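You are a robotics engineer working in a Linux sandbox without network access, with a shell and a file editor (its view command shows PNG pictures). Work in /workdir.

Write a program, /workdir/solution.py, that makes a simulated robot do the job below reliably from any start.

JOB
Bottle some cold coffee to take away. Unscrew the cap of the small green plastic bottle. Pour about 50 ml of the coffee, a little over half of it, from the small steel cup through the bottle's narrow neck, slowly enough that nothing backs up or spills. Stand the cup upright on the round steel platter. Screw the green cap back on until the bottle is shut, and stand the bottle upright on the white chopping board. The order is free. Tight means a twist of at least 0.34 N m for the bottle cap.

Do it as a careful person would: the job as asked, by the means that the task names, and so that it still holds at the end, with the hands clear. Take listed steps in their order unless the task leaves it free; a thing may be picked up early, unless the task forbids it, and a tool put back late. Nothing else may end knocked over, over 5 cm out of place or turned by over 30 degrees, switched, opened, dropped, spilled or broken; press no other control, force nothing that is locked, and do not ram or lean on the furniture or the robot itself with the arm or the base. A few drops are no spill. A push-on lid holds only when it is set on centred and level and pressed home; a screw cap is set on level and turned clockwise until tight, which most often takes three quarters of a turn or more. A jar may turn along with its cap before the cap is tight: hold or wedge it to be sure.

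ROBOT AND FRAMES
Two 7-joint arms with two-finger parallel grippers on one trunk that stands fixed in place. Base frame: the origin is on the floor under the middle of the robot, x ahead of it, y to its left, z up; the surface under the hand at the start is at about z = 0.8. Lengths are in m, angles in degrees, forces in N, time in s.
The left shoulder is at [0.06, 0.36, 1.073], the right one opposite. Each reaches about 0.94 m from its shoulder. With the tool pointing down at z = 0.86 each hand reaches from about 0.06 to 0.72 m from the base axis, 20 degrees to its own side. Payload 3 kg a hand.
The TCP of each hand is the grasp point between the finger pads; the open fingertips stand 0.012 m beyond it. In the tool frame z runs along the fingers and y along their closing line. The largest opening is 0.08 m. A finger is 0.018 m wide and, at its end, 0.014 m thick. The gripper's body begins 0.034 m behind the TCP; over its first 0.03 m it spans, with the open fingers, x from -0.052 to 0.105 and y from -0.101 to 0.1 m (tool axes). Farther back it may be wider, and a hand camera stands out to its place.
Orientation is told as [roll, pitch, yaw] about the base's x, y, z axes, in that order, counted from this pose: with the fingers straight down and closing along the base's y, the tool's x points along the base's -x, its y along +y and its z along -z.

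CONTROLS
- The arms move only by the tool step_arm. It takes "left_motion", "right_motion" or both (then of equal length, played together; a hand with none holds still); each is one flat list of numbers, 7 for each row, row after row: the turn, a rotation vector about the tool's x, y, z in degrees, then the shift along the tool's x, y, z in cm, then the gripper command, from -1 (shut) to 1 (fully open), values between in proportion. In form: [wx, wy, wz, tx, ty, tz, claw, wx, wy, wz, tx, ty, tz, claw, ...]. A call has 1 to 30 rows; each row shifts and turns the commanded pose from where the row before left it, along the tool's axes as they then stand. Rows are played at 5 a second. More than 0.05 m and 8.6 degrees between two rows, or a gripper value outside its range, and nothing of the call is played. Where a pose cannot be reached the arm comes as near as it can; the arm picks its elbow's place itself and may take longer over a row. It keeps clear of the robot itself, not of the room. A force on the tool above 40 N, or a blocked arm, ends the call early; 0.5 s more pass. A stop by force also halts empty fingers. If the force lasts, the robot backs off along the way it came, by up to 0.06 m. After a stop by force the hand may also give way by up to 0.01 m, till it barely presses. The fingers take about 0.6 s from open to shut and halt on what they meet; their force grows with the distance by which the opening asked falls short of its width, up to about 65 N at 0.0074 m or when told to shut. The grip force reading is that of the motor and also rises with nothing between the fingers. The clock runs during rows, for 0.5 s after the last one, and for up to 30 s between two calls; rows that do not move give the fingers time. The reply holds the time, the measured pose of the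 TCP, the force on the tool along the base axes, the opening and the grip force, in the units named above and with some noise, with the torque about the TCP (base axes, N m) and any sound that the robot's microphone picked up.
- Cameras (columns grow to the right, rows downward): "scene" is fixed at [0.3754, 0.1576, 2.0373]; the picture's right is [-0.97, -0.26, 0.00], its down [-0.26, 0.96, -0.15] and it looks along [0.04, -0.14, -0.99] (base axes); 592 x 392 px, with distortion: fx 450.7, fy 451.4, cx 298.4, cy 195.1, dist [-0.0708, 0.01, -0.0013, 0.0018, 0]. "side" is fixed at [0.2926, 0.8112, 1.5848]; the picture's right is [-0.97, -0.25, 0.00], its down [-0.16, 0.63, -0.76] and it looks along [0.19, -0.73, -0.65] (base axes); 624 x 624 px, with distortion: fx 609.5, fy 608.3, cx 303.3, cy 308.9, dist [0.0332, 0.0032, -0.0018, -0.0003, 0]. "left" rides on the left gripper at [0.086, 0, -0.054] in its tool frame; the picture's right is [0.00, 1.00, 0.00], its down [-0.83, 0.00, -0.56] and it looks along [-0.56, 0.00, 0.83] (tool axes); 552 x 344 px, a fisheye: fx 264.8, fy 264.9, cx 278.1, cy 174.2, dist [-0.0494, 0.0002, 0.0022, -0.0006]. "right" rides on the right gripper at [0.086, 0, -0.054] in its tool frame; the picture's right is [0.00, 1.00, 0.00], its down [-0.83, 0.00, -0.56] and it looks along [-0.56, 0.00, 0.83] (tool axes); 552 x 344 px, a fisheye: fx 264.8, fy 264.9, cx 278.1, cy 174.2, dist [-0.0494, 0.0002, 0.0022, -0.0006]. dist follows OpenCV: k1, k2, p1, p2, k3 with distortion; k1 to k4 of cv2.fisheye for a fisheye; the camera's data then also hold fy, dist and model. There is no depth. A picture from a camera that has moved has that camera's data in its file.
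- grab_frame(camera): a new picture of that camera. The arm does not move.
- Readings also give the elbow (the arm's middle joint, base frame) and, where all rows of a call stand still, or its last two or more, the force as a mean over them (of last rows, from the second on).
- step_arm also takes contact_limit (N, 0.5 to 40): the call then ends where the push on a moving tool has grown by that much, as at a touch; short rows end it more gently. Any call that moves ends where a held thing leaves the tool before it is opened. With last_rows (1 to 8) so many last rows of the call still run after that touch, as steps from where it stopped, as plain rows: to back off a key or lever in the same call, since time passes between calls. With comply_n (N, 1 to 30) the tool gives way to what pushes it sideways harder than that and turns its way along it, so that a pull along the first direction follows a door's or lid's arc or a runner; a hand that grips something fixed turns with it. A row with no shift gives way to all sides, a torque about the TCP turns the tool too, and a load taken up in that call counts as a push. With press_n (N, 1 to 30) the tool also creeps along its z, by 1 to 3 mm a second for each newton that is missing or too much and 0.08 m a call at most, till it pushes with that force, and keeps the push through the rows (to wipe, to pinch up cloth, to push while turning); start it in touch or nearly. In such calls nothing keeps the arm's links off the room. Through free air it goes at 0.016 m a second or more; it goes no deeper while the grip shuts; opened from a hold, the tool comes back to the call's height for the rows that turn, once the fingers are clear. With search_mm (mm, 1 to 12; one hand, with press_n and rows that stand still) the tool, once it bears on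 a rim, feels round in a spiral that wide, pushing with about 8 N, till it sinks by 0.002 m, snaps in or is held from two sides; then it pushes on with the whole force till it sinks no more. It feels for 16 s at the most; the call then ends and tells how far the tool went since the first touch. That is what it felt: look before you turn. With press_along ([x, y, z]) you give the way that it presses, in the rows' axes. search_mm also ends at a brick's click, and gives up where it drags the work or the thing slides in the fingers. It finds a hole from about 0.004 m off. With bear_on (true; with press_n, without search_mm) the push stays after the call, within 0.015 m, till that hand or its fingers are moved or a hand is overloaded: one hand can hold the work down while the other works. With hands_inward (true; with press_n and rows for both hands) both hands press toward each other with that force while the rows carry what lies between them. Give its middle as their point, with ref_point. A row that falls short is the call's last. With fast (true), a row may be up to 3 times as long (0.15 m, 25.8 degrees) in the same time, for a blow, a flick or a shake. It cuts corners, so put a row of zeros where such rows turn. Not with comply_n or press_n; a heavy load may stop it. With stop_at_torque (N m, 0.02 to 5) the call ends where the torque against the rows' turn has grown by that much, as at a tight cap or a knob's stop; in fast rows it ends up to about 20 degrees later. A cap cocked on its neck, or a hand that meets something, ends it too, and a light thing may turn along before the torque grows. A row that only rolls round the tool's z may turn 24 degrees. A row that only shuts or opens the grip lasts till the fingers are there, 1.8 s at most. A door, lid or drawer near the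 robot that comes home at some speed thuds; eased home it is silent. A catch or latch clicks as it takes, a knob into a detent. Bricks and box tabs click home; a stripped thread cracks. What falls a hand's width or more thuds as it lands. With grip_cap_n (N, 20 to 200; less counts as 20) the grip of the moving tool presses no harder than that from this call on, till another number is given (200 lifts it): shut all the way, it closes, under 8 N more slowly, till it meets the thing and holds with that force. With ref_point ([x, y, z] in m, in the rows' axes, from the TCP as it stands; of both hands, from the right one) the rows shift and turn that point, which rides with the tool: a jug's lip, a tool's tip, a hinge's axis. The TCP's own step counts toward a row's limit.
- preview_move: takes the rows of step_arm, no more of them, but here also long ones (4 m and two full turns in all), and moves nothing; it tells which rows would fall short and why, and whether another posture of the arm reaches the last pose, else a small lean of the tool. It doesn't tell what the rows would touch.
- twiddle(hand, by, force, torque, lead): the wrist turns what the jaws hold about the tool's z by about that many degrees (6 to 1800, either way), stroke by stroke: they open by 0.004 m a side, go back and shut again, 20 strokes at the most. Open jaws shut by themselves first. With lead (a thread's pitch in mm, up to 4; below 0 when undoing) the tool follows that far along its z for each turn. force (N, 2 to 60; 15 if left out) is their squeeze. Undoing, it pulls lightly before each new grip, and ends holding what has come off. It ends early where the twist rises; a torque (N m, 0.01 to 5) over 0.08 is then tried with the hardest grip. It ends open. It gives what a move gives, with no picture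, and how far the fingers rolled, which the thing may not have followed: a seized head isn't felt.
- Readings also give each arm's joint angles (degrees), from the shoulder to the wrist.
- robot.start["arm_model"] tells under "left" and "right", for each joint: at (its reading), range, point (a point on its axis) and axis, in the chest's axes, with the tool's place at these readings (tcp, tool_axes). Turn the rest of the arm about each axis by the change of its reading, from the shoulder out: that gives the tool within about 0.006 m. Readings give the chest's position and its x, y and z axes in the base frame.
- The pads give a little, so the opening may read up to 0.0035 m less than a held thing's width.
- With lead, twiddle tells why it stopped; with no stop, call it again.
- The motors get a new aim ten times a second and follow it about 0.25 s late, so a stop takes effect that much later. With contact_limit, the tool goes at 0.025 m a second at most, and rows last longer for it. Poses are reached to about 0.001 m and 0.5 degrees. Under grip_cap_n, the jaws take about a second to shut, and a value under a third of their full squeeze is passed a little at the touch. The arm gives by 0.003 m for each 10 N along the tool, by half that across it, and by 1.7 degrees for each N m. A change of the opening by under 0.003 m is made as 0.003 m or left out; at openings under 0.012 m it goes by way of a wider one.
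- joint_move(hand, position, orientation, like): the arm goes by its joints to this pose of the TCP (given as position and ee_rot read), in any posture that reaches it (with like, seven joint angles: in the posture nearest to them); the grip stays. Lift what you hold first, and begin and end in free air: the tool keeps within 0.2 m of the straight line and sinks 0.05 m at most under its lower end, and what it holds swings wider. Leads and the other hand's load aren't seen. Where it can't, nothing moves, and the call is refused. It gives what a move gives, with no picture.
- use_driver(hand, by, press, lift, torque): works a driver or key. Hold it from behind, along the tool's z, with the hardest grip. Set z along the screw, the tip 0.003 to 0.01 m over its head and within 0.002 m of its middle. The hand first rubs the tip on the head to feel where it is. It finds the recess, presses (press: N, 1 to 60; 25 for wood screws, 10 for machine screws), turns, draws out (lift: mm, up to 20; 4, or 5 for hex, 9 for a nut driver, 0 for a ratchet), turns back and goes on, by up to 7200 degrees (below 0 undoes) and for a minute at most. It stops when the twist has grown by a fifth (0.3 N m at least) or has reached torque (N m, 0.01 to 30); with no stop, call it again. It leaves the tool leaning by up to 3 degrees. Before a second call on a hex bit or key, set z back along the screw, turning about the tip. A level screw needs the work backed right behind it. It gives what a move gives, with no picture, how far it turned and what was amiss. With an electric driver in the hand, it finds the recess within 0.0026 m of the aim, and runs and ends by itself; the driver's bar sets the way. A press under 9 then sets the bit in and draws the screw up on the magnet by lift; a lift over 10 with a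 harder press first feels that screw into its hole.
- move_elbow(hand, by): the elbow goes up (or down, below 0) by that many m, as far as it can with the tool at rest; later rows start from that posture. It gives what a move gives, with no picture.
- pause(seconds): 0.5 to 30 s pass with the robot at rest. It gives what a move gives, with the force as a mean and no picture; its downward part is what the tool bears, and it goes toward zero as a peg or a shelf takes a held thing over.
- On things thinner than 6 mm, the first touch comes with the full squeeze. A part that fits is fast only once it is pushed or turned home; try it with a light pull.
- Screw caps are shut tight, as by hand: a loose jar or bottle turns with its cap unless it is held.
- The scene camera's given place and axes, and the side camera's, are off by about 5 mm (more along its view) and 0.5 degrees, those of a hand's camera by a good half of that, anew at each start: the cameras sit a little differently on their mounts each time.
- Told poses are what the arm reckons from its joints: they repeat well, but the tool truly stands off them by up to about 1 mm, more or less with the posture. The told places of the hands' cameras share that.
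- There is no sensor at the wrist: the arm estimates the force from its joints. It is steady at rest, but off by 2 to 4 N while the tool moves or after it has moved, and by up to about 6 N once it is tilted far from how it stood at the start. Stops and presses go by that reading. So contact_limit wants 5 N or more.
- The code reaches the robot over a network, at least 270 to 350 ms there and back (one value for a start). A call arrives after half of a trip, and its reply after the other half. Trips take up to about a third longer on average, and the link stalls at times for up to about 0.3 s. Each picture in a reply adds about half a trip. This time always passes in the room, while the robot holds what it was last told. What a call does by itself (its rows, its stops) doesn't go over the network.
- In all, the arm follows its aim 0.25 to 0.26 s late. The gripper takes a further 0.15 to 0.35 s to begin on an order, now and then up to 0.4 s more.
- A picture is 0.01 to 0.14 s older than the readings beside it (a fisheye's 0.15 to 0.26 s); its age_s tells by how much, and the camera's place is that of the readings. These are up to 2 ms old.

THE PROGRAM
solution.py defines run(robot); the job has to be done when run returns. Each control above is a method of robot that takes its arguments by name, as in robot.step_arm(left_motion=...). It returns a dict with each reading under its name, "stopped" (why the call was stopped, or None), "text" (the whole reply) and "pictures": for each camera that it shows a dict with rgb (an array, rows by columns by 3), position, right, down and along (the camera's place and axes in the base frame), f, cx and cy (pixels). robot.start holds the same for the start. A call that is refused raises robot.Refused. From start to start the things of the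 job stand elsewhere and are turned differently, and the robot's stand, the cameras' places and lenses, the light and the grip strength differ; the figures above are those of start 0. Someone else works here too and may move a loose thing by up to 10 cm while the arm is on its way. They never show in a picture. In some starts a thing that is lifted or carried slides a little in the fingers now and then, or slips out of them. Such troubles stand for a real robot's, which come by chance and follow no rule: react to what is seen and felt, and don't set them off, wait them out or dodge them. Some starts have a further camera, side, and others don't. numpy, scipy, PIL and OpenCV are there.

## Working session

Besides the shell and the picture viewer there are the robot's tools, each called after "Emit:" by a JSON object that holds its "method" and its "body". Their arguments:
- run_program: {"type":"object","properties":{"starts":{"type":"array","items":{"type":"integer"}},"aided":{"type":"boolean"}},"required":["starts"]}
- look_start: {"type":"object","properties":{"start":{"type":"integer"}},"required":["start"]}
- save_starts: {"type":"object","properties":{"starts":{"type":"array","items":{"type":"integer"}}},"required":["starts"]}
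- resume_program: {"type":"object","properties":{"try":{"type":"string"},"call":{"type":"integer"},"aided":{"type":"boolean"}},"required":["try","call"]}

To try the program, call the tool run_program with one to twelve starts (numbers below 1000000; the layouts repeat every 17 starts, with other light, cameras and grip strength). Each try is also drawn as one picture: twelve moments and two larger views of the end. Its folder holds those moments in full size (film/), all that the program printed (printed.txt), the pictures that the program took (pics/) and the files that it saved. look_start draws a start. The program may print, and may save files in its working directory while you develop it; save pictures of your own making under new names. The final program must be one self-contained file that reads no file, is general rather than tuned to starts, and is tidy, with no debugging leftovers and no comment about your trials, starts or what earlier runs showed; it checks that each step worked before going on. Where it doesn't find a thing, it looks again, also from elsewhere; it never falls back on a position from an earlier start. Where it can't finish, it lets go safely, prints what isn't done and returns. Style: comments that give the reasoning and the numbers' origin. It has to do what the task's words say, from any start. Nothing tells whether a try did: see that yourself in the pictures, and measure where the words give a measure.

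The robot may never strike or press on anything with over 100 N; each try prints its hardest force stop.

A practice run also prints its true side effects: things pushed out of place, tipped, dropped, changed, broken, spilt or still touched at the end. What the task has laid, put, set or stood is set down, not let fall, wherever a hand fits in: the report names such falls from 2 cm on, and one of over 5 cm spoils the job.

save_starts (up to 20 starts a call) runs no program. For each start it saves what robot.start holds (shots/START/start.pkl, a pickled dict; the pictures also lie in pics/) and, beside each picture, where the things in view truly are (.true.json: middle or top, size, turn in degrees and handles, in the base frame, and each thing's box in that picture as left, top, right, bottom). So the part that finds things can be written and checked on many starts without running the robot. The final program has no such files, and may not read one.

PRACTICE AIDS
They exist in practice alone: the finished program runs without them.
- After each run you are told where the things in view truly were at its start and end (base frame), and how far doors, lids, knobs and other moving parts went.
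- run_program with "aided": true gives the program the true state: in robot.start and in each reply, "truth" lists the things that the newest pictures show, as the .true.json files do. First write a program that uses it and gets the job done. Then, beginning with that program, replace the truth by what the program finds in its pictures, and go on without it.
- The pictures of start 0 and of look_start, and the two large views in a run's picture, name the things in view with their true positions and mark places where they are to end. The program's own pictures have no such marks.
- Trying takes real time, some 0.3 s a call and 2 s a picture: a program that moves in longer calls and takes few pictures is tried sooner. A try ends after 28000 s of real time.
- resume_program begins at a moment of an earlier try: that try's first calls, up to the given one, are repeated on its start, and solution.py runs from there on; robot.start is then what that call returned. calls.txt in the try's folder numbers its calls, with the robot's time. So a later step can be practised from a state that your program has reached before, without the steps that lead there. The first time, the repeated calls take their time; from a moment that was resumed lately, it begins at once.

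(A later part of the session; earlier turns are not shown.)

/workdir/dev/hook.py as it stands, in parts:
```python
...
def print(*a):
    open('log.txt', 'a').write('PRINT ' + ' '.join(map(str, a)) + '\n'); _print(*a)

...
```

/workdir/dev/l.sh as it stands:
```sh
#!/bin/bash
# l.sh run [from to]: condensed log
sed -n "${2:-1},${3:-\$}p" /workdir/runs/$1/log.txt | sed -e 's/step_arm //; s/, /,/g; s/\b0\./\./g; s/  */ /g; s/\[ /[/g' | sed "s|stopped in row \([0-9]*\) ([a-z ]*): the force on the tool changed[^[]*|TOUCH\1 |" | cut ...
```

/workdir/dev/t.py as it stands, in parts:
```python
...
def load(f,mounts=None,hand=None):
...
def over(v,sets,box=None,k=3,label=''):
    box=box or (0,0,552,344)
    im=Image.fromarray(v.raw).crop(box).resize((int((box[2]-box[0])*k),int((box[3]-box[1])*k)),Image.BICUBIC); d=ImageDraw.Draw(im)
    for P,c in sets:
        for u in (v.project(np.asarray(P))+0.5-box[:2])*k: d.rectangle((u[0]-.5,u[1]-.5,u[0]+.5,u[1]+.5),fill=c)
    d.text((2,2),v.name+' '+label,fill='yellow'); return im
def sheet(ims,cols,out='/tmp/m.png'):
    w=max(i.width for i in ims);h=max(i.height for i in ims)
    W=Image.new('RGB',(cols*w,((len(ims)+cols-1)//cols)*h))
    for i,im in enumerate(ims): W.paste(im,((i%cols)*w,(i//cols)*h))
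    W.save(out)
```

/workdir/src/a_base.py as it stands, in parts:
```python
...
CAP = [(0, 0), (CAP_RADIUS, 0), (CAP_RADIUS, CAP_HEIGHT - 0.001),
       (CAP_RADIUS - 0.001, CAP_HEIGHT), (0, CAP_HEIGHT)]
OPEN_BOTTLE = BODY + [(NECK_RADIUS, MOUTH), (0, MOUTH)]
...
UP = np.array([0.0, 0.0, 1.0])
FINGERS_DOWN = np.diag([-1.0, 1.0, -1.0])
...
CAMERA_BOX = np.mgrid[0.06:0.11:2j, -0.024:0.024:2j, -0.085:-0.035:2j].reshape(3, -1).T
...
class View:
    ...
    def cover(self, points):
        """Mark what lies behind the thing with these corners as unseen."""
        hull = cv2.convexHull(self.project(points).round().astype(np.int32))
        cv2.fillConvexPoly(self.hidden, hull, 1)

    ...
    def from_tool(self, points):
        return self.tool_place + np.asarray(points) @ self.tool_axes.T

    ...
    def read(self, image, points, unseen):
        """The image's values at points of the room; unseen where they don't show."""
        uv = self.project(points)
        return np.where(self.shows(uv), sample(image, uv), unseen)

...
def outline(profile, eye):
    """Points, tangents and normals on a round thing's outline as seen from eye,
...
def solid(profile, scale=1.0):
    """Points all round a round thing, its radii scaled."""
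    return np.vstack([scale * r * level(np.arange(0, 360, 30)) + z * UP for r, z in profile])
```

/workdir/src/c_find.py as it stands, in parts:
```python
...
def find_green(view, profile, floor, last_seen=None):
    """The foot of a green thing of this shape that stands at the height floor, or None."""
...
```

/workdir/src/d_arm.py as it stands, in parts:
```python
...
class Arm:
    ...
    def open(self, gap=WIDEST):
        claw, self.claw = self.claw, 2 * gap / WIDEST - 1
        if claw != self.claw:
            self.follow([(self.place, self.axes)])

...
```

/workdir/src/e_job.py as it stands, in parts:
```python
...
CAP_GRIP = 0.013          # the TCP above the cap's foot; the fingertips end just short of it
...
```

```bash
cd /workdir; cat runs/030_start36/printed.txt; ls runs/030_start36 runs/030_start36/film; W=230 dev/l.sh 030_start36 | tail -42
```

```text
Trying to pour the coffee: the left arm stopped: stopped in row 7 (left hand): the held thing left the tool; the commanded pose is now the measured one
Trying to pour the coffee: the cup slipped out of the fingers
Not done: pour the coffee; stand the cup on the platter; find the board; screw the cap on; stand the bottle on the board.
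runs/030_start36:
calls.txt
film
film.png
log.txt
pics
printed.txt
solution.py
v003r.pkl
v005l.pkl
v008r.pkl
v010l.pkl
v015l.pkl
v018l.pkl
v021l.pkl
v028r.pkl
v032r.pkl
v051l.pkl
v054l.pkl
v057l.pkl
v061l.pkl
v066l.pkl

runs/030_start36/film:
00_0s.png
01_12s.png
02_24s.png
03_36s.png
04_46s.png
05_58s.png
06_69s.png
07_82s.png
08_93s.png
09_107s.png
10_119s.png
11_127s.png
 find_green [.4797 .0548 .8007] true [.48,.055,.872] -165.0 0
 fit_mouth None true [.48,.055,.872] -165.0 0
33 right t 53.5 [.4796,.0553,.9938] [-.2,1.0,-.4] [-.19,.03,-.13] .08 .1 [21 13 24 115 -7 54 33]
34 right t 55.6 [.4794,.055,.9434] [.1,.6,.0] [-.01,.02,.12] .08 .1 [20 18 26 117 -10 48 35]
35 right {'grip_cap_n': 60} t 58.1 [.4794,.055,.9436] [.0,.5,.1] [.0,-.02,.12] .0277 56.8 [20 18 26 117 -10 48 35]
36 right t 61.8 [.4797,.0553,.9456] [-.2,-.9,2.9] [-.04,-.13,-.11] .0277 57.1 [-6 26 54 116 -27 51 -134]
37 right t 63.2 [.4795,.0555,.9442] [.4,-1.5,.0] [.47,.22,.11] .0447 .1 [-6 26 54 116 -27 51 -134]
38 right t 65.9 [.48,.0553,.9442] [.9,-.3,-1.0] [-.02,.18,-.05] .0447 .0 [22 17 24 117 -10 47 36]
39 right t 67.2 [.4796,.0552,.945] [.4,.5,-1.2] [-.08,-.09,-.17] .0447 .1 [21 17 24 117 -10 47 34]
40 right {'grip_cap_n': 60} t 68.8 [.4797,.055,.945] [-.1,-.1,-1.3] [-.04,-.2,-.17] .0278 58.1 [21 17 24 117 -10 47 34]
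41 right t 72.7 [.4794,.0551,.9463] [1.2,-1.0,.0] [.08,.17,.17] .0278 57.8 [-5 26 53 116 -26 51 -135]
42 right {'contact_limit': 8} t 74.8 [.4801,.0551,.9634] [-.9,1.0,-.8] [-.04,-.26,-.18] .0278 57.6 [-6 24 55 116 -24 53 -136]
43 right t 76.5 [.4798,.0551,1.0097] [-.3,.1,-.6] [.11,-.09,-.02] .0277 57.3 [-9 19 58 113 -20 58 -139]
44 right t 78.9 [.4802,.0556,1.0101] [.4,.3,-.6] [.07,-.04,-.03] .0277 56.4 [8 14 39 114 -10 56 -18]
45 right t 81.7 [.448,-.2746,1.0099] [.5,-.1,.0] [-.01,.23,-.04] .0277 56.3 [-8 -23 20 151 10 52 -65]
46 left t 83.2 [.4754,.0537,.8539] [2.0,3.4,.1] [-.05,.21,-.43] .0798 .1 [41 29 15 138 -112 86 -16]
47 left t 85.0 [.4073,.0373,.8615] [4.0,2.6,.4] [.03,.27,-.33] .0798 .1 [46 27 20 141 -103 90 -15]
48 left t 87.3 [.4078,.0376,1.0496] [2.4,3.6,-.6] [-.03,.21,-.53] .0798 .1 [43 -7 23 149 -94 76 -38]
49 joint_move left t 92.0 [.4786,.3839,1.05] [-.1,-1.0,-2.2] [-.32,.04,-.22] .0798 .0 [-8 -6 -21 141 61 87 42]
 find_cup Cup([.5084 .2401 .8758] tilt .0 90.7ml) true [.508,.239,.838] -52.0 0
 find_green [.4807 .0503 .7992] true [.48,.055,.871] -165.0 0
52 left t 95.9 [.4917,.3378,.9511] [1.1,.2,-.8] [-.08,.1,-.2] .0798 .1 [-4 6 -17 143 71 80 31]
 find_cup Cup([.5079 .2407 .8766] tilt .0 88.2ml) true [.508,.239,.838] -52.0 0
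 find_green [.4799 .0509 .7993] true [.48,.055,.871] -165.0 0
55 left t 100.1 [.4999,.292,.8796] [.3,1.5,-1.2] [-.32,.19,-.16] .0798 .1 [-2 17 -12 142 81 76 22]
 find_cup Cup([.508 .2403 .8765] tilt .0 87.6ml) true [.508,.239,.838] -52.0 0
 find_green [.48 .0515 .8007] true [.48,.055,.871] -165.0 0
58 left t 104.3 [.507,.246,.8577] [-.7,3.1,-2.2] [-.49,.01,-.27] .0798 .1 [2 20 -8 141 88 73 20]
59 left {'grip_cap_n': 40} t 106.6 [.5069,.2462,.8578] [-.6,3.0,-2.5] [-.49,-.06,-.25] .0556 37.3 [2 20 -8 141 88 72 21]
 fit_held_rim [.0194 -.0002 -. 18.2036]
 Cup([.5083 .2397 .876 ] tilt 1.9 88.9ml) true tilt 0
62 left t 111.0 stopped in row 7 (left hand): the held thing left the tool; the commanded pose is now the measured one [.5065,.2463,.9697] [-.2,-.3,-2.2] [-.2,-.05,-.25] .0391 .0 [2 2 -9 145 81 72 35]
PRINT Trying to pour the coffee: the left arm stopped: stopped in row 7 (left hand): the held thing left the tool; the commanded pose is now the measured one
63 left t 112.7 [.506,.2465,1.0133] [.1,1.2,-3.1] [-.36,.04,-.38] .0 51.9 [2 -5 -9 146 79 72 42]
64 left t 115.4 [.5537,.2629,1.025] [-1.7,-1.0,-1.0] [-.2,.06,-.14] .0 51.7 [-1 17 -10 116 58 100 39]
67 left t 119.2 [.5537,.263,1.0247] [-1.6,-.8,-.6] [-.18,.04,-.15] .08 .1 [-1 17 -10 116 58 100 39]
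68 left t 121.1 [.5759,.3258,1.0471] [.1,-1.0,-1.5] [-.2,.07,-.24] .08 .1 [-6 21 -12 107 56 107 40]
PRINT Trying to pour the coffee: the cup slipped out of the fingers
69 right {'contact_limit': 6} t 123.8 TOUCH9 [.4484,-.2743,.9816] [.5,.3,-1.3] [-.09,.17,-.1] .0277 56.6 [-8 -19 21 152 9 47 -64]
70 right t 125.6 ['heard: thud'] [.4484,-.2743,.9816] [.7,.6,-1.8] [-.1,.19,-.09] .08 .0 [-8 -19 21 152 9 47 -64]
71 right t 127.3 [.4482,-.274,1.0602] [-.8,.1,-1.3] [-.02,-.03,.11] .08 .2 [-7 -27 18 146 9 60 -65]
PRINT Not done: pour the coffee; stand the cup on the platter; find the board; screw the cap on; stand the bottle on the board.
```

View /workdir/runs/030_start36/film.png

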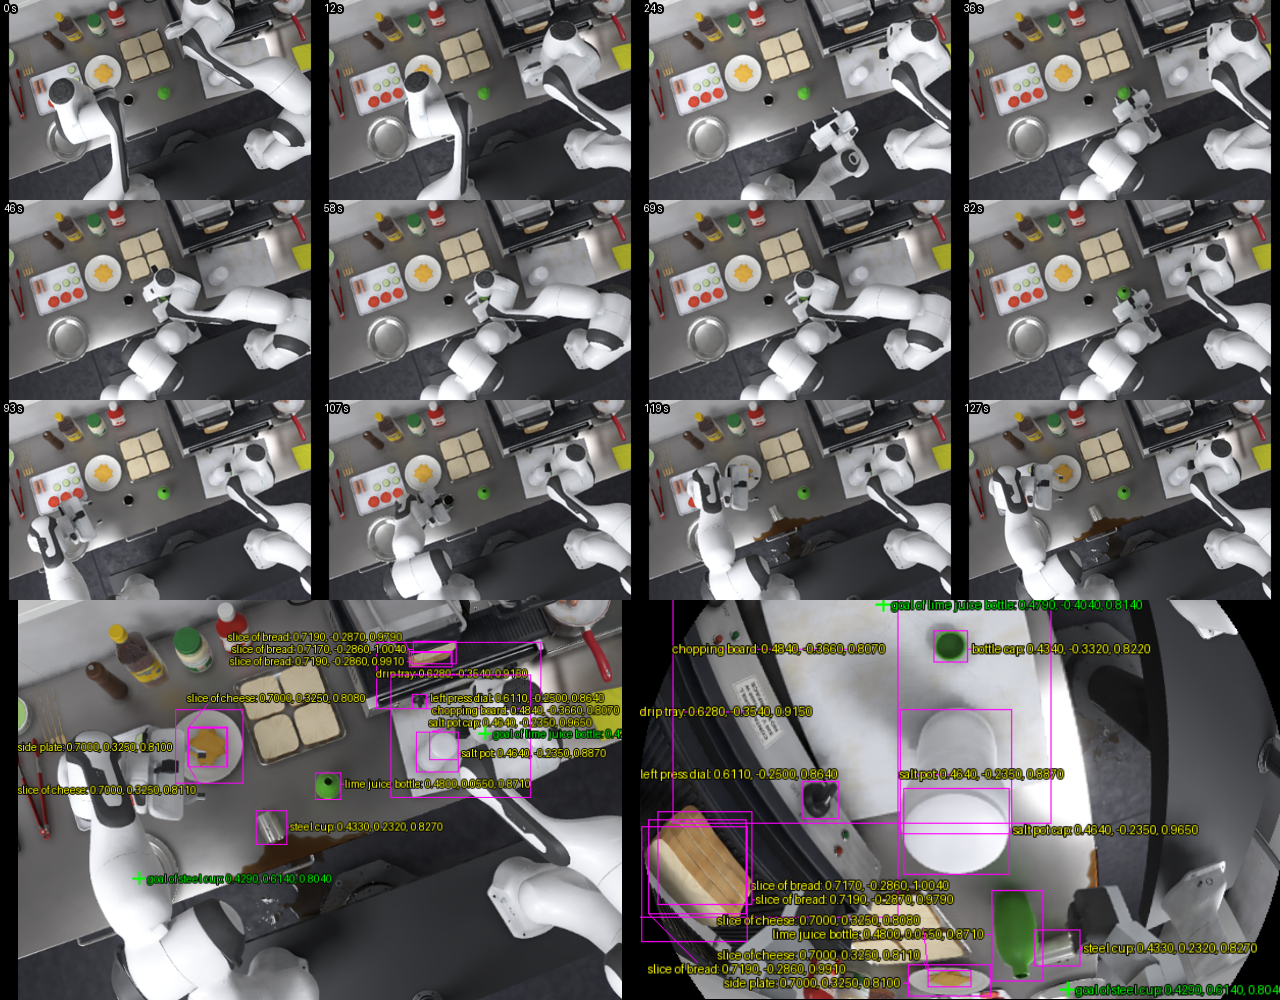

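```bash
cd /workdir; sed -n 55,72p runs/030_start36/calls.txt | cut -c1-600; grep -l "left the tool" runs/*/log.txt; grep -h "heard" runs/0[23]*/log.txt | cut -c1-120 | head -30
```

```text
55 100.1 s step_arm
56 101.5 s pause
57 101.9 s grab_frame
58 104.3 s step_arm
59 106.6 s step_arm
60 108.0 s pause
61 108.4 s grab_frame
62 111.0 s step_arm
63 112.7 s step_arm
64 115.4 s step_arm
65 116.9 s pause
66 117.2 s grab_frame
67 119.2 s step_arm
68 121.1 s step_arm
69 123.8 s step_arm
70 125.6 s step_arm
71 127.3 s step_arm
runs/030_start36/log.txt
70 step_arm right  t 125.6  ['heard: thud'] [0.4484, -0.2743, 0.9816] [0.7, 0.6, -1.8] [-0.1, 0.19, -0.09] 0.08 0.0 [ -8
```

```bash
cd /workdir; W=200 dev/l.sh 030_start41 | tail -32; ls runs/030_start41/*.pkl | tail -4; W=150 dev/l.sh 030_start42 | grep -E "platter|mount"; cat > /tmp/a.py <<'E'
exec(open('/workdir/dev/t.py').read())
fs=sorted(glob.glob('/workdir/runs/030_start41/*r.pkl'))[-5:]+sorted(glob.glob('/workdir/runs/030_start42/*l.pkl'))[:4]
sheet([over(load(f),[],k=0.9) for f in fs],3)
E
python /tmp/a.py
```

```text
107 right t 193.1 [.42,-.1701,1.2202] [.1,.0,-1.6] [.12,.0,-.16] .028 57.8 [10 -19 12 115 9 98 -48]
108 right t 194.9 [.4308,-.2659,1.2196] [.0,-.2,.1] [.08,-.06,-.16] .028 58.1 [5 -32 7 128 4 84 -60]
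109 left t 197.0 [.395,.4978,1.0508] [1.4,.2,-2.6] [.05,.22,-.37] .0797 .1 [-24 -20 -28 155 61 80 45]
110 joint_move left t 201.6 [.3654,.0199,1.0502] [1.6,-1.2,-.7] [.11,.17,.15] .0797 .0 [45 -5 28 146 -85 84 -38]
 find_cup None true [.44,.439,.842] 70.0 0
 find_green [.5121 .0636 .8005] true [.513,.064,.871] 178.0 0
113 left t 205.8 [.4131,.0337,.9231] [.4,-2.9,.9] [-.04,.17,.26] .0797 .0 [42 18 24 142 -98 88 -22]
 find_cup None true [.44,.439,.842] 70.0 0
 find_green [.5115 .0638 .8003] true [.513,.064,.871] 178.0 0
116 left t 209.8 [.4599,.0478,.8637] [.5,-3.0,.6] [.04,.25,.27] .0797 .1 [42 28 17 137 -106 88 -17]
 find_cup None true [.44,.439,.842] 70.0 0
 find_green [.5113 .0638 .8002] true [.513,.064,.871] 178.0 0
119 left t 214.0 [.5079,.0627,.854] [.3,-2.7,.2] [-.05,.17,.16] .0797 .0 [39 31 14 134 -112 84 -18]
120 left {'grip_cap_n': 45} t 216.1 [.5078,.0625,.8531] [.9,-2.9,.7] [.01,.19,.27] .0647 40.2 [39 31 14 134 -112 85 -17]
 fit_held_cap [-.0012 .0001 .0124] [-. 179.7 -. ] true [.431,-.266,1.215] 53.0 0
123 right t 221.6 [.5109,.0646,1.0136] [.0,.1,.3] [.06,-.15,-.05] .028 57.5 [18 17 27 107 -9 58 -21]
124 right t 222.9 [.5113,.0642,.9931] [.2,.4,-.9] [.02,-.1,.1] .028 58.5 [18 18 27 108 -10 56 -22]
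 find_green None true [.513,.064,.872] 178.0 0
PRINT Trying to screw the cap on: no sight of the bottle from above
 fit_held_cap [-.0009 . .0123] [-. -179.9 -. ] true [.511,.064,.989] 55.0 0
129 right t 228.3 [.5113,.064,.9932] [.4,.3,-.9] [.02,-.07,.09] .028 57.9 [18 18 27 108 -10 56 -22]
 find_green None true [.513,.064,.872] 178.0 0
PRINT Trying to screw the cap on: no sight of the bottle from above
132 right t 231.8 [.5112,.0633,1.01] [.0,.1,-1.2] [.1,-.1,-.13] .028 58.0 [18 17 27 107 -9 58 -23]
133 right t 234.7 [.4299,-.2666,1.0113] [.6,-.1,-1.1] [.1,.07,.01] .0279 57.1 [4 -25 10 154 5 51 -60]
134 right {'contact_limit': 6} t 241.5 [.431,-.267,.8687] [.0,.1,-.1] [.04,-.08,-.01] .0279 57.1 [3 -4 11 160 1 24 -57]
135 right {'contact_limit': 6} t 245.1 TOUCH14 [.4302,-.2662,.8122] [.8,.1,.0] [.11,-.19,-.01] .0279 57.5 [3 8 9 159 -7 13 -51]
136 right t 247.1 [.4297,-.2661,.8124] [.6,1.3,.1] [.22,-.2,.06] .0797 .0 [3 8 10 159 -7 13 -51]
137 right t 249.5 [.429,-.2665,1.0599] [1.2,-.1,.1] [.07,-.05,-.27] .0797 .1 [5 -29 9 149 5 60 -60]
138 left t 251.1 [.5078,.0625,.8531] [.7,-3.1,.6] [.03,.21,.25] .0797 .1 [39 31 14 134 -112 85 -17]
139 left t 253.0 [.4402,.0421,.8604] [2.8,-2.1,-.9] [.34,.18,.23] .0797 .1 [44 29 18 138 -103 89 -16]
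PRINT Not done: screw the cap on; stand the bottle on the board.
runs/030_start41/v122r.pkl
runs/030_start41/v126r.pkl
runs/030_start41/v128r.pkl
runs/030_start41/v131r.pkl
 find_mount [.0906 .0007 -.0607]
 find_mount [.0881 .001 -.0583]
 find_platter None true [.51,.52,.804] 180.0 None
 find_mount [.0907 .0007 -.0607]
 find_mount [.0881 .001 -.0583]
 find_platter None true [.51,.52,.804] 180.0 None
 find_mount [.0907 .0007 -.0607]
 find_mount [.0881 .001 -.0583]
 find_platter None true [.51,.52,.804] 180.0 None
 find_mount [.0906 .0007 -.0607]
 find_mount [.0882 .001 -.0583]
 find_platter None true [.51,.52,.804] 180.0 None
 find_mount [.0907 .0007 -.0607]
 find_mount [.0882 .001 -.0583]
 find_platter None true [.51,.52,.804] 180.0 None
PRINT Trying to find the things: no sight of the platter
 find_mount [.0906 .0007 -.0607]
 find_mount [.0882 .001 -.0583]
 find_platter None true [.51,.52,.804] 180.0 None
 find_mount [.0907 .0007 -.0607]
 find_mount [.0881 .001 -.0583]
 find_platter None true [.51,.52,.804] 180.0 None
 find_mount [.0907 .0007 -.0607]
 find_mount [.0881 .001 -.0583]
 find_platter None true [.51,.52,.804] 180.0 None
 find_mount [.0906 .0007 -.0607]
 find_mount [.0881 .001 -.0583]
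 find_platter None true [.51,.52,.804] 180.0 None
 find_mount [.0907 .0007 -.0607]
 find_mount [.0882 .001 -.0583]
 find_platter None true [.51,.52,.804] 180.0 None
PRINT Trying to find the things: no sight of the platter
PRINT Not done: find the things; unscrew the cap; pour the coffee; stand the cup on the platter; find the board; screw the cap on; stand the bottle on
```

View /tmp/m.png

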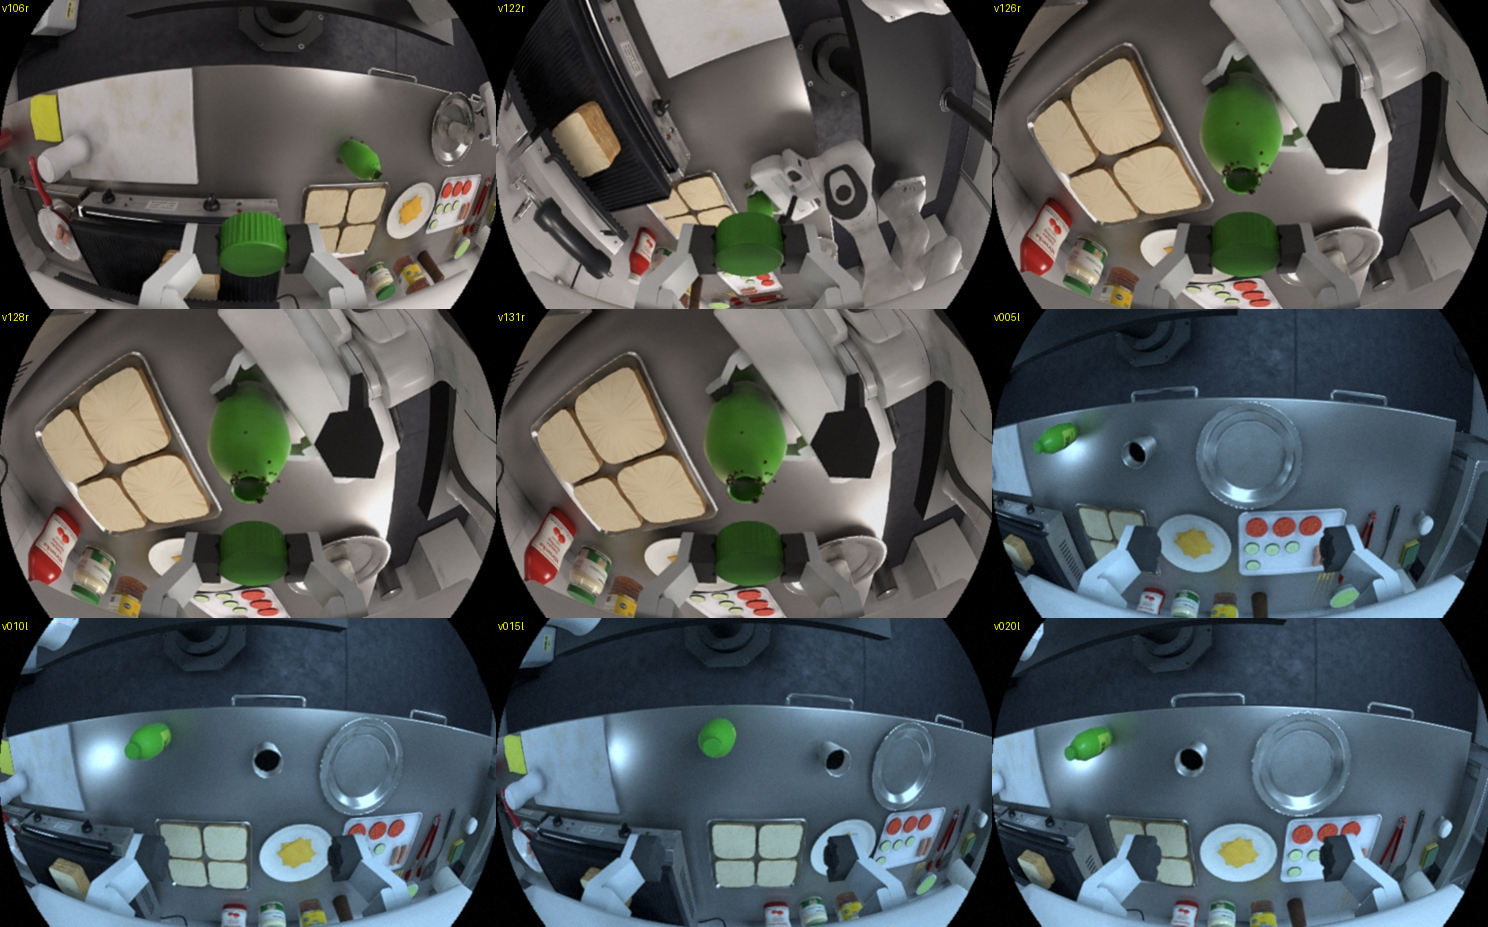

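```bash
cd /workdir; cat > /tmp/a.py <<'E'
exec(open('/workdir/dev/t.py').read())
_fg=fit_green
def fit_green(*a,**k):
    r=_fg(*a,**k); print('  fit',a[3],r); return r
ims=[]
for f in ['runs/030_start41/v126r.pkl']:
    v=load(f); L=v.last
    lp=np.array(L['left_position']); la=Rotation.from_euler('xyz',L['left_ee_rot'],degrees=True).as_matrix()@FINGERS_DOWN
    v.cover(lp+CAMERA_BOX@la.T); v.cover(v.from_tool(solid(CAP, 1.1) @ FINGERS_DOWN + CAP_GRIP * UP))
    b=np.array([.5113,.0638,.8002])
    print(find_green(v,OPEN_BOTTLE,.8,b))
    x,s=fit_green(v,OPEN_BOTTLE,upright,b,[.01,.01,.0005])
    ims.append(over(v,[(x+outline(OPEN_BOTTLE,v.place-x)[0],'red')],(180,20,400,260),4))
    ims.append(Image.fromarray(np.clip(v.green*2+60,0,255).astype('uint8')).crop((180,20,400,260)).resize((880,960)).convert('RGB'))
sheet(ims,2)
for f in sorted(glob.glob('runs/0[23]*/v00[35]?.pkl')):
    v=load(f); r=v.rgb[(v.grey>40)&(v.grey<220)]; g=r.mean(1,keepdims=True)
    hb=v.rgb[325:340,200:350].reshape(-1,3).mean(0)
    print(f[5:],np.median(r/g,0).round(2),(hb/hb.mean()).round(2),hb.mean().round())
E
python /tmp/a.py
```

```text
  fit [0.504 0.056 0.8  ] (array([0.5067, 0.0555, 0.8003]), 0.17721518987341772)
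  fit [0.532 0.128 0.8  ] (array([0.5323, 0.1236, 0.7999]), 0.046052631578947366)
  fit [0.524 0.08  0.8  ] (array([0.5138, 0.0658, 0.7999]), 0.4444444444444444)
None
  fit [0.5113 0.0638 0.8002] (array([0.5131, 0.0648, 0.8003]), 0.5487804878048781)
020_start1/v003l.pkl [1.   1.   0.99] [1.07 1.03 0.9 ] 96.0
020_start1/v005r.pkl [1.03 1.   0.97] [1.05 1.   0.95] 37.0
020_start13/v003l.pkl [1.05 1.   0.95] [1.14 1.05 0.81] 87.0
020_start13/v005r.pkl [1.02 1.   0.98] [1.   0.99 1.02] 21.0
020_start2/v003l.pkl [1.01 0.99 1.  ] [1.08 1.03 0.89] 122.0
020_start2/v005r.pkl [1.   0.99 1.  ] [1.02 0.99 0.98] 16.0
020_start3/v003l.pkl [1.06 1.   0.94] [1.08 0.99 0.93] 108.0
020_start3/v005r.pkl [1.06 1.   0.94] [1.05 0.99 0.96] 85.0
020_start4/v003l.pkl [0.97 1.01 1.02] [0.99 1.   1.01] 102.0
020_start4/v005r.pkl [0.98 1.01 1.01] [0.97 1.01 1.02] 98.0
020_start5/v003l.pkl [1.03 0.99 0.98] [1.07 0.97 0.96] 126.0
020_start5/v005r.pkl [1.   0.99 1.  ] [1.   0.99 1.01] 112.0
020_start6/v003l.pkl [1.   0.99 1.01] [1.08 1.03 0.89] 106.0
020_start6/v005r.pkl [1.01 0.99 0.99] [1.03 0.98 0.99] 23.0
020_start9/v003l.pkl [1.03 1.   0.96] [1.12 1.03 0.85] 100.0
020_start9/v005r.pkl [1.08 1.   0.92] [1.19 1.02 0.79] 43.0
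021_start0/v003l.pkl [1.02 1.   0.98] [1.02 1.01 0.97] 90.0
022_start13/v003r.pkl [1.02 1.   0.98] [1.   0.99 1.02] 22.0
022_start13/v005l.pkl [1.05 1.   0.95] [1.14 1.05 0.81] 88.0
022_start9/v003r.pkl [1.08 1.   0.92] [1.18 1.02 0.8 ] 49.0
022_start9/v005l.pkl [1.03 1.   0.96] [1.12 1.03 0.85] 97.0
025_start13/v003r.pkl [1.02 1.   0.98] [0.99 0.99 1.02] 22.0
025_start13/v005l.pkl [1.05 1.   0.95] [1.13 1.05 0.81] 88.0
025_start9/v003r.pkl [1.08 1.   0.92] [1.18 1.02 0.8 ] 49.0
025_start9/v005l.pkl [1.03 1.   0.96] [1.12 1.03 0.85] 97.0
026_start13/v003r.pkl [1.02 1.   0.98] [0.99 0.99 1.02] 22.0
026_start13/v005l.pkl [1.05 1.   0.95] [1.13 1.05 0.81] 88.0
026_start6/v003r.pkl [1.02 0.99 0.99] [1.04 0.98 0.99] 21.0
026_start6/v005l.pkl [1.   0.99 1.01] [1.08 1.03 0.89] 98.0
027_start13/v003r.pkl [1.02 1.   0.98] [1.   0.99 1.02] 22.0
027_start13/v005l.pkl [1.05 1.   0.95] [1.14 1.05 0.81] 88.0
027_start6/v003r.pkl [1.02 0.99 0.99] [1.04 0.98 0.99] 21.0
027_start6/v005l.pkl [1.   0.99 1.01] [1.08 1.03 0.89] 98.0
028_start13/v003r.pkl [1.02 1.   0.98] [1.   0.99 1.02] 21.0
028_start13/v005l.pkl [1.05 1.   0.95] [1.13 1.05 0.81] 88.0
028_start6/v003r.pkl [1.02 0.99 0.99] [1.04 0.98 0.99] 21.0
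028_start6/v005l.pkl [1.   0.99 1.01] [1.08 1.03 0.9 ] 95.0
029_start21/v003r.pkl [1.01 1.   0.99] [1. 1. 1.] 116.0
029_start21/v005l.pkl [0.93 1.01 1.05] [0.97 1.   1.04] 100.0
029_start27/v003r.pkl [1.01 0.99 1.  ] [1.06 0.99 0.95] 33.0
029_start27/v005l.pkl [1.04 1.01 0.96] [1.08 1.03 0.89] 101.0
030_start35/v003r.pkl [0.98 1.   1.02] [1.03 1.   0.97] 26.0
030_start35/v005l.pkl [1.01 1.   0.98] [1.08 1.03 0.89] 87.0
030_start36/v003r.pkl [0.98 0.99 1.02] [1.   0.99 1.01] 23.0
030_start36/v005l.pkl [1.01 1.   0.99] [1.08 1.03 0.89] 87.0
030_start37/v003r.pkl [1.01 1.   0.99] [0.99 1.   1.01] 92.0
030_start37/v005l.pkl [1.04 1.   0.95] [1.06 1.   0.94] 124.0
030_start39/v003r.pkl [1.01 1.   1.  ] [1.   0.99 1.01] 113.0
030_start39/v005l.pkl [0.99 0.99 1.02] [1.02 0.98 1.  ] 79.0
030_start41/v003r.pkl [1.04 0.99 0.96] [1.08 0.99 0.93] 17.0
030_start41/v005l.pkl [1.08 0.99 0.93] [1.15 1.02 0.83] 104.0
030_start42/v003r.pkl [0.98 0.99 1.03] [0.98 0.99 1.03] 15.0
030_start42/v005l.pkl [0.79 1.01 1.19] [0.88 1.06 1.06] 98.0
```

View /tmp/m.png

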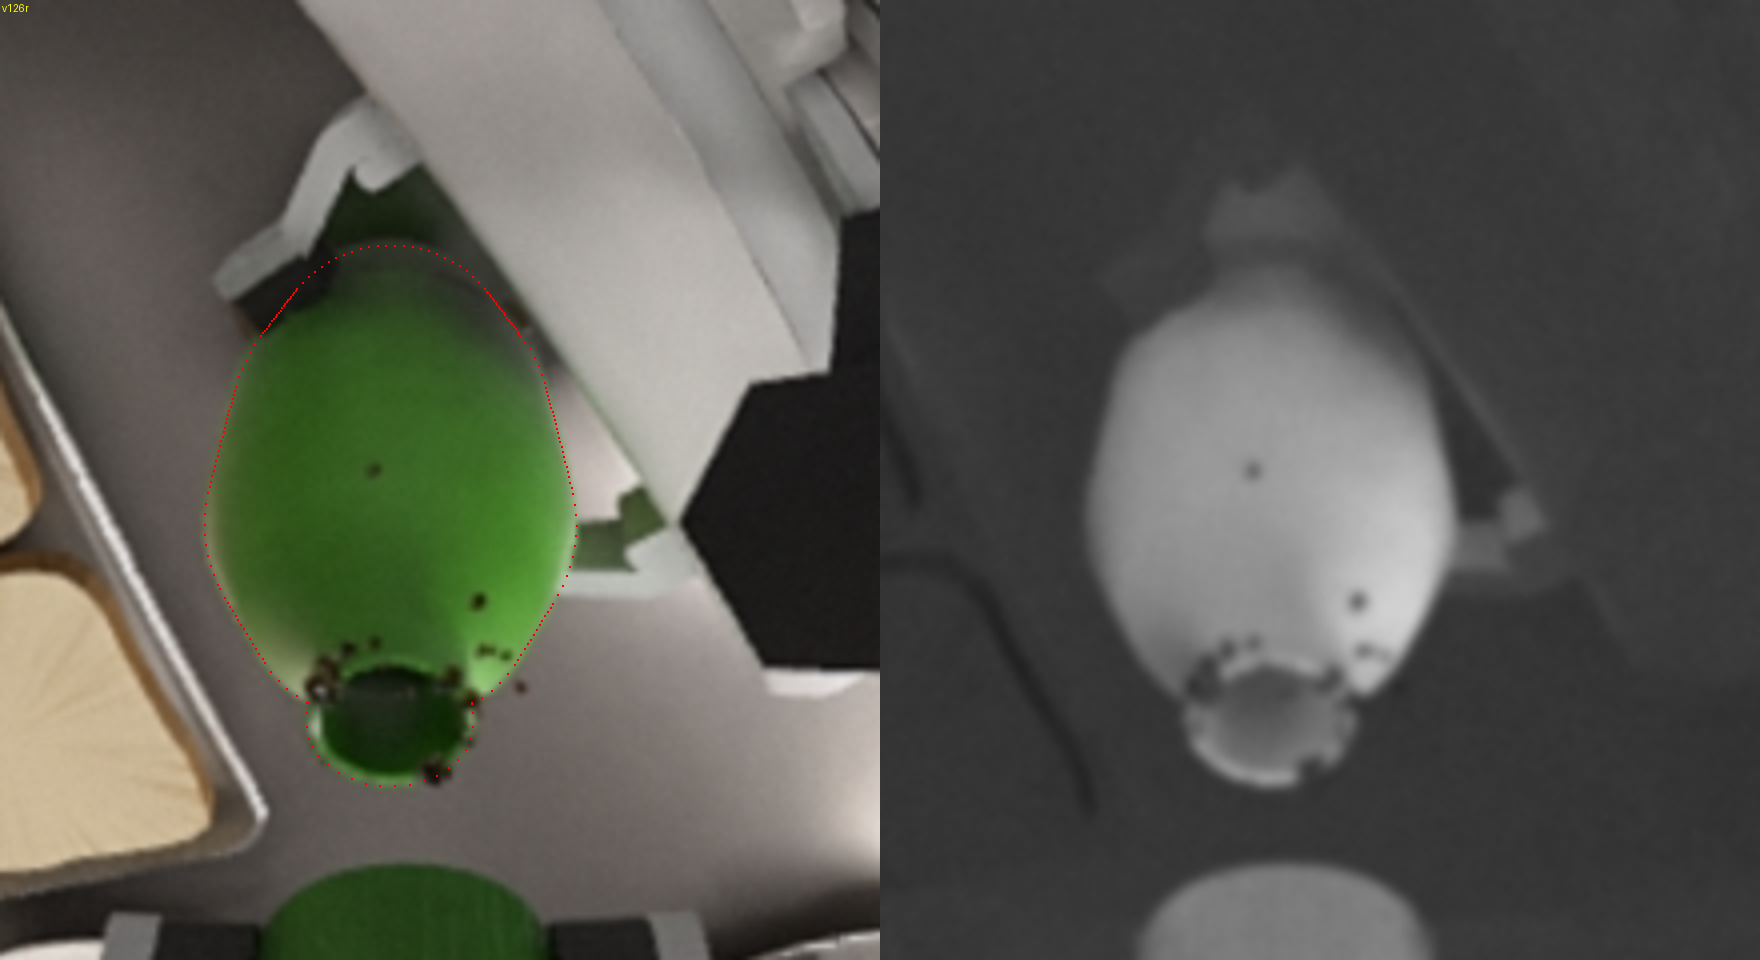

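```bash
cd /workdir; for r in runs/029* runs/030*; do echo == $r; grep -E "find_pot|find_board" $r/log.txt | cut -c7-130 | head -4; grep find_green $r/log.txt | sed 's/.*true//' | uniq | head -3 | tr '\n' ';';  grep find_cup $r/log.txt | sed 's/.*true//' | uniq | head -3 | tr '\n' ';'; echo; grep fit_held_rim $r/log.txt | sed 's/.*rim//; s/  */ /g' | sed -n '1p;4p;$p' | tr '\n' ';'; grep fit_held_cap $r/log.txt | cut -c20-80|head -1; done
```

```text
== runs/029_start21
find_board [ 0.36  -0.488  0.814] [0. 0. 0.] true [0.363, -0.488, 0.807] 180.0 0
find_pot [ 0.396 -0.624  0.814] true [0.399, -0.616, 0.887] 180.0 0
find_board [ 0.36  -0.488  0.814] [0. 0. 0.] true [0.363, -0.488, 0.807] 180.0 0
find_pot [ 0.396 -0.624  0.814] true [0.399, -0.616, 0.887] 180.0 0
 [0.312, 0.01, 0.871] -164.0 0; [0.334, -0.024, 0.872] -172.0 0; [0.333, -0.019, 0.871] -175.0 0; [0.347, 0.272, 0.838] 12.0 0; [0.321, 0.624, 0.842] 84.0 0;
 [ 0.0196 0. -0.0007 19.0209]; [ 0.0195 0. -0.0006 19.2801]; [ 0.0224 0.0004 0.0017 14.8073];[-0.0015  0.      0.0117] [  -0.  -179.8   -0. ] true [0.333,
== runs/029_start27
find_board [ 0.484 -0.46   0.814] [0. 0. 0.] true [0.486, -0.457, 0.807] 179.0 0
find_pot [ 0.52  -0.592  0.814] true [0.52, -0.586, 0.887] 179.0 0
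 [0.547, -0.088, 0.871] -176.0 0; [0.547, -0.087, 0.872] -176.0 0; [0.544, -0.083, 0.871] 180.0 0; [0.471, 0.122, 0.838] -25.0 0;
 [ 0.0194 -0.0001 -0.0003 17.2634]; [ 0.019 -0.0001 -0.0005 19.3438]; [ 0.0196 -0.0002 -0.0001 15.5722];== runs/030_start35
find_board [ 0.476 -0.44   0.814] [0. 0. 9.] true [0.478, -0.437, 0.807] -171.0 0
find_pot [ 0.532 -0.56   0.814] true [0.533, -0.558, 0.887] -171.0 0
find_board [ 0.48  -0.44   0.814] [0. 0. 9.] true [0.478, -0.437, 0.807] -171.0 0
find_pot [ 0.536 -0.564  0.814] true [0.533, -0.558, 0.887] -171.0 0
 [0.485, -0.077, 0.871] 23.0 0; [0.485, -0.077, 0.872] 23.0 0; [0.485, -0.077, 0.871] 23.0 0; [0.499, 0.177, 0.838] 53.0 0; [0.439, 0.582, 0.842] 106.0 0;
 [ 0.0198 0.0001 0. 17.5632]; [ 0.0192 0.0001 -0.0003 20.2277]; [ 0.0191 0.0001 0.0031 15.6959];[-0.001   0.0001  0.0126] [  0.  179.5  -0. ] true [0.452, -0
== runs/030_start36
find_board [ 0.48  -0.368  0.814] [ 0.  0. -9.] true [0.484, -0.366, 0.807] -7.0 0
find_pot [ 0.46  -0.236  0.814] true [0.464, -0.235, 0.887] -7.0 0
 [0.48, 0.055, 0.871] -165.0 0; [0.48, 0.055, 0.872] -165.0 0; [0.48, 0.055, 0.871] -165.0 0; [0.508, 0.239, 0.838] -52.0 0;
 [ 0.0194 -0.0002 -0. 18.2036]; [ 0.0194 -0.0002 -0. 18.2036];== runs/030_start37
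find_board [ 0.408 -0.584  0.814] [0. 0. 0.]
find_pot [ 0.448 -0.724  0.814]
find_board [ 0.408 -0.584  0.814] [0. 0. 0.] true [0.413, -0.588, 0.807] 180.0 0
find_pot [ 0.448 -0.724  0.814] true [0.449, -0.716, 0.887] 180.0 0
 [0.436, -0.1, 0.871] 58.0 0; [0.436, -0.1, 0.872] 58.0 0; [0.436, -0.1, 0.871] 58.0 0; [0.419, 0.153, 0.838] -167.0 0; [0.404, 0.411, 0.842] -128.0 0;
 [ 0.0194 -0.0001 -0.0011 19.3822]; [ 0.0193 -0.0001 -0.0011 19.871 ]; [ 0.019 0.0005 0.0006 14.3869];None true [0.38, -0.429, 1.215] -58.0 0
== runs/030_start39
find_board [ 0.356 -0.492  0.814] [0. 0. 0.]
find_pot [ 0.396 -0.62   0.814] true [0.399, -0.616, 0.887] 180.0 0
find_board [ 0.36  -0.488  0.814] [0. 0. 0.] true [0.363, -0.488, 0.807] 180.0 0
find_pot [ 0.396 -0.624  0.814] true [0.399, -0.616, 0.887] 180.0 0
 [0.337, 0.117, 0.871] -150.0 0; [0.407, 0.043, 0.872] -153.0 0; [0.406, 0.044, 0.871] -155.0 0; [0.441, 0.238, 0.838] -38.0 0; [0.357, 0.496, 0.842] 2.0 0;
 [ 0.0196 -0.0001 -0.0006 19.1192]; [ 0.0201 -0. 0.002 18.0411]; [ 0.0202 -0.0002 0.0023 17.1218];[-0.0005  0.0002  0.0127] [   0.  -179.2   -0. ] true [0.331,
== runs/030_start41
find_board [ 0.46  -0.488  0.814] [0. 0. 0.] true [0.463, -0.488, 0.807] 180.0 0
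find_pot [ 0.504 -0.624  0.814] true [0.499, -0.616, 0.887] 180.0 0
find_board [ 0.46  -0.488  0.814] [0. 0. 0.] true [0.463, -0.488, 0.807] 180.0 0
find_pot [ 0.5   -0.624  0.814] true [0.499, -0.616, 0.887] 180.0 0
 [0.532, 0.073, 0.871] -180.0 0; [0.513, 0.064, 0.871] 178.0 0; [0.513, 0.064, 0.872] 178.0 0; [0.473, 0.251, 0.838] 43.0 0; [0.44, 0.439, 0.842] 70.0 0;
 [ 0.0197 -0.0002 -0.0005 19.2389]; [ 0.0195 -0.0002 -0.0005 19.8503]; [ 0.0189 0. 0.0006 17.1425];[-0.0012  0.0001  0.0124] [ -0.  179.7  -0. ] true [0.431, -0
== runs/030_start42
find_board [ 0.508 -0.44   0.814] [0. 0. 0.] true [0.513, -0.438, 0.807] 180.0 0
find_pot [ 0.548 -0.568  0.814] true [0.549, -0.566, 0.887] 180.0 0
 [0.436, 0.049, 0.871] 140.0 0; [0.481, 0.284, 0.838] 87.0 0;
```

```bash
cd /workdir; grep -n "" src/e_job.py | sed -n 290,322p; cat tr.py
```

```text
290:            right.move(at_height(self.bottle, height), downward(yaw))
291:            view = self.look_from_right()
292:            foot = self.find_bottle(view, self.bottle, self.bottle[2])
293:            if foot is None:
294:                raise Unfinished("no sight of the bottle from above")
295:            mouth = fit_mouth(view, foot + MOUTH * UP)
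296:            if mouth is None and self.has_cap:
297:                raise Unfinished("no sight of the bottle's mouth")
298:            self.capped = mouth is None
299:            tops.append(foot if self.capped else mouth)
300:        if apart(*tops) > 0.008:
301:            raise Unfinished("the bottle's top doesn't stay in place")
302:        top = np.linalg.solve(np.block([[np.eye(2), turn(yaw * UP)[:2, :2]] for yaw in yaws]),
303:                              np.r_[tops[0][:2], tops[1][:2]])
304:        self.bottle = at_height(top, self.bottle[2])
305:        right.roll_to(last_yaw)
306:
307:    def grip_cap(self, yaw, risen=0.0):
308:        """Close the right hand on the cap, which stands risen above its seat."""
309:        right = self.right
310:        right.roll_to(yaw)
311:        right.move(self.bottle + (CAP_SEAT + risen + CAP_GRIP) * UP, downward(yaw), speed=0.07)
312:        right.shut(CAP_FORCE)
313:        if not right.holds(2 * CAP_RADIUS):
314:            right.open()
315:            raise Unfinished("no hold on the cap")
316:
317:    def screw(self, steps, press=0.0, **options):
318:        """Turn the cap clockwise by these steps in degrees, following the thread, and
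319:        press m deeper than that. Returns the angle turned and why it stopped."""
320:        right = self.right
321:        place, axes, wrist = right.place, right.axes, right.yaw
322:        # Only a pure roll may go fast. So the hand first goes to the middle of the
import json,glob,pickle,os
def truth(s):
    T={}
    for f in glob.glob(f'shots/{s}/pics/*.true.json'):
        for t in json.load(open(f))['things']:
            T[t['name']]=t
    return T
if __name__=='__main__':
  for s in sorted(int(x) for x in os.listdir('shots')):
    T=truth(s); d=pickle.load(open(f'shots/{s}/start.pkl','rb'))
    print(s, list(d['pictures']), d['left_position'], d['right_position'], d['chest position'], d['pictures']['scene']['position'], d['pictures']['scene']['rgb'].shape, d['pictures']['left']['rgb'].shape,d['pictures']['left']['f'],d['pictures']['left'].get('model'))
    for n in ['lime juice bottle','bottle cap','steel cup','platter','steel platter','white chopping board','chopping board','salt pot']:
        t=T.get(n)
        if t: print('    ',n,t.get('centre',t.get('top')),t['size'],t['yaw'],t.get('foot_top_z'))
    print('    ',[k for k in T if k not in ['lime juice bottle','bottle cap','steel cup','platter','steel platter','white chopping board','chopping board','salt pot']])
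```

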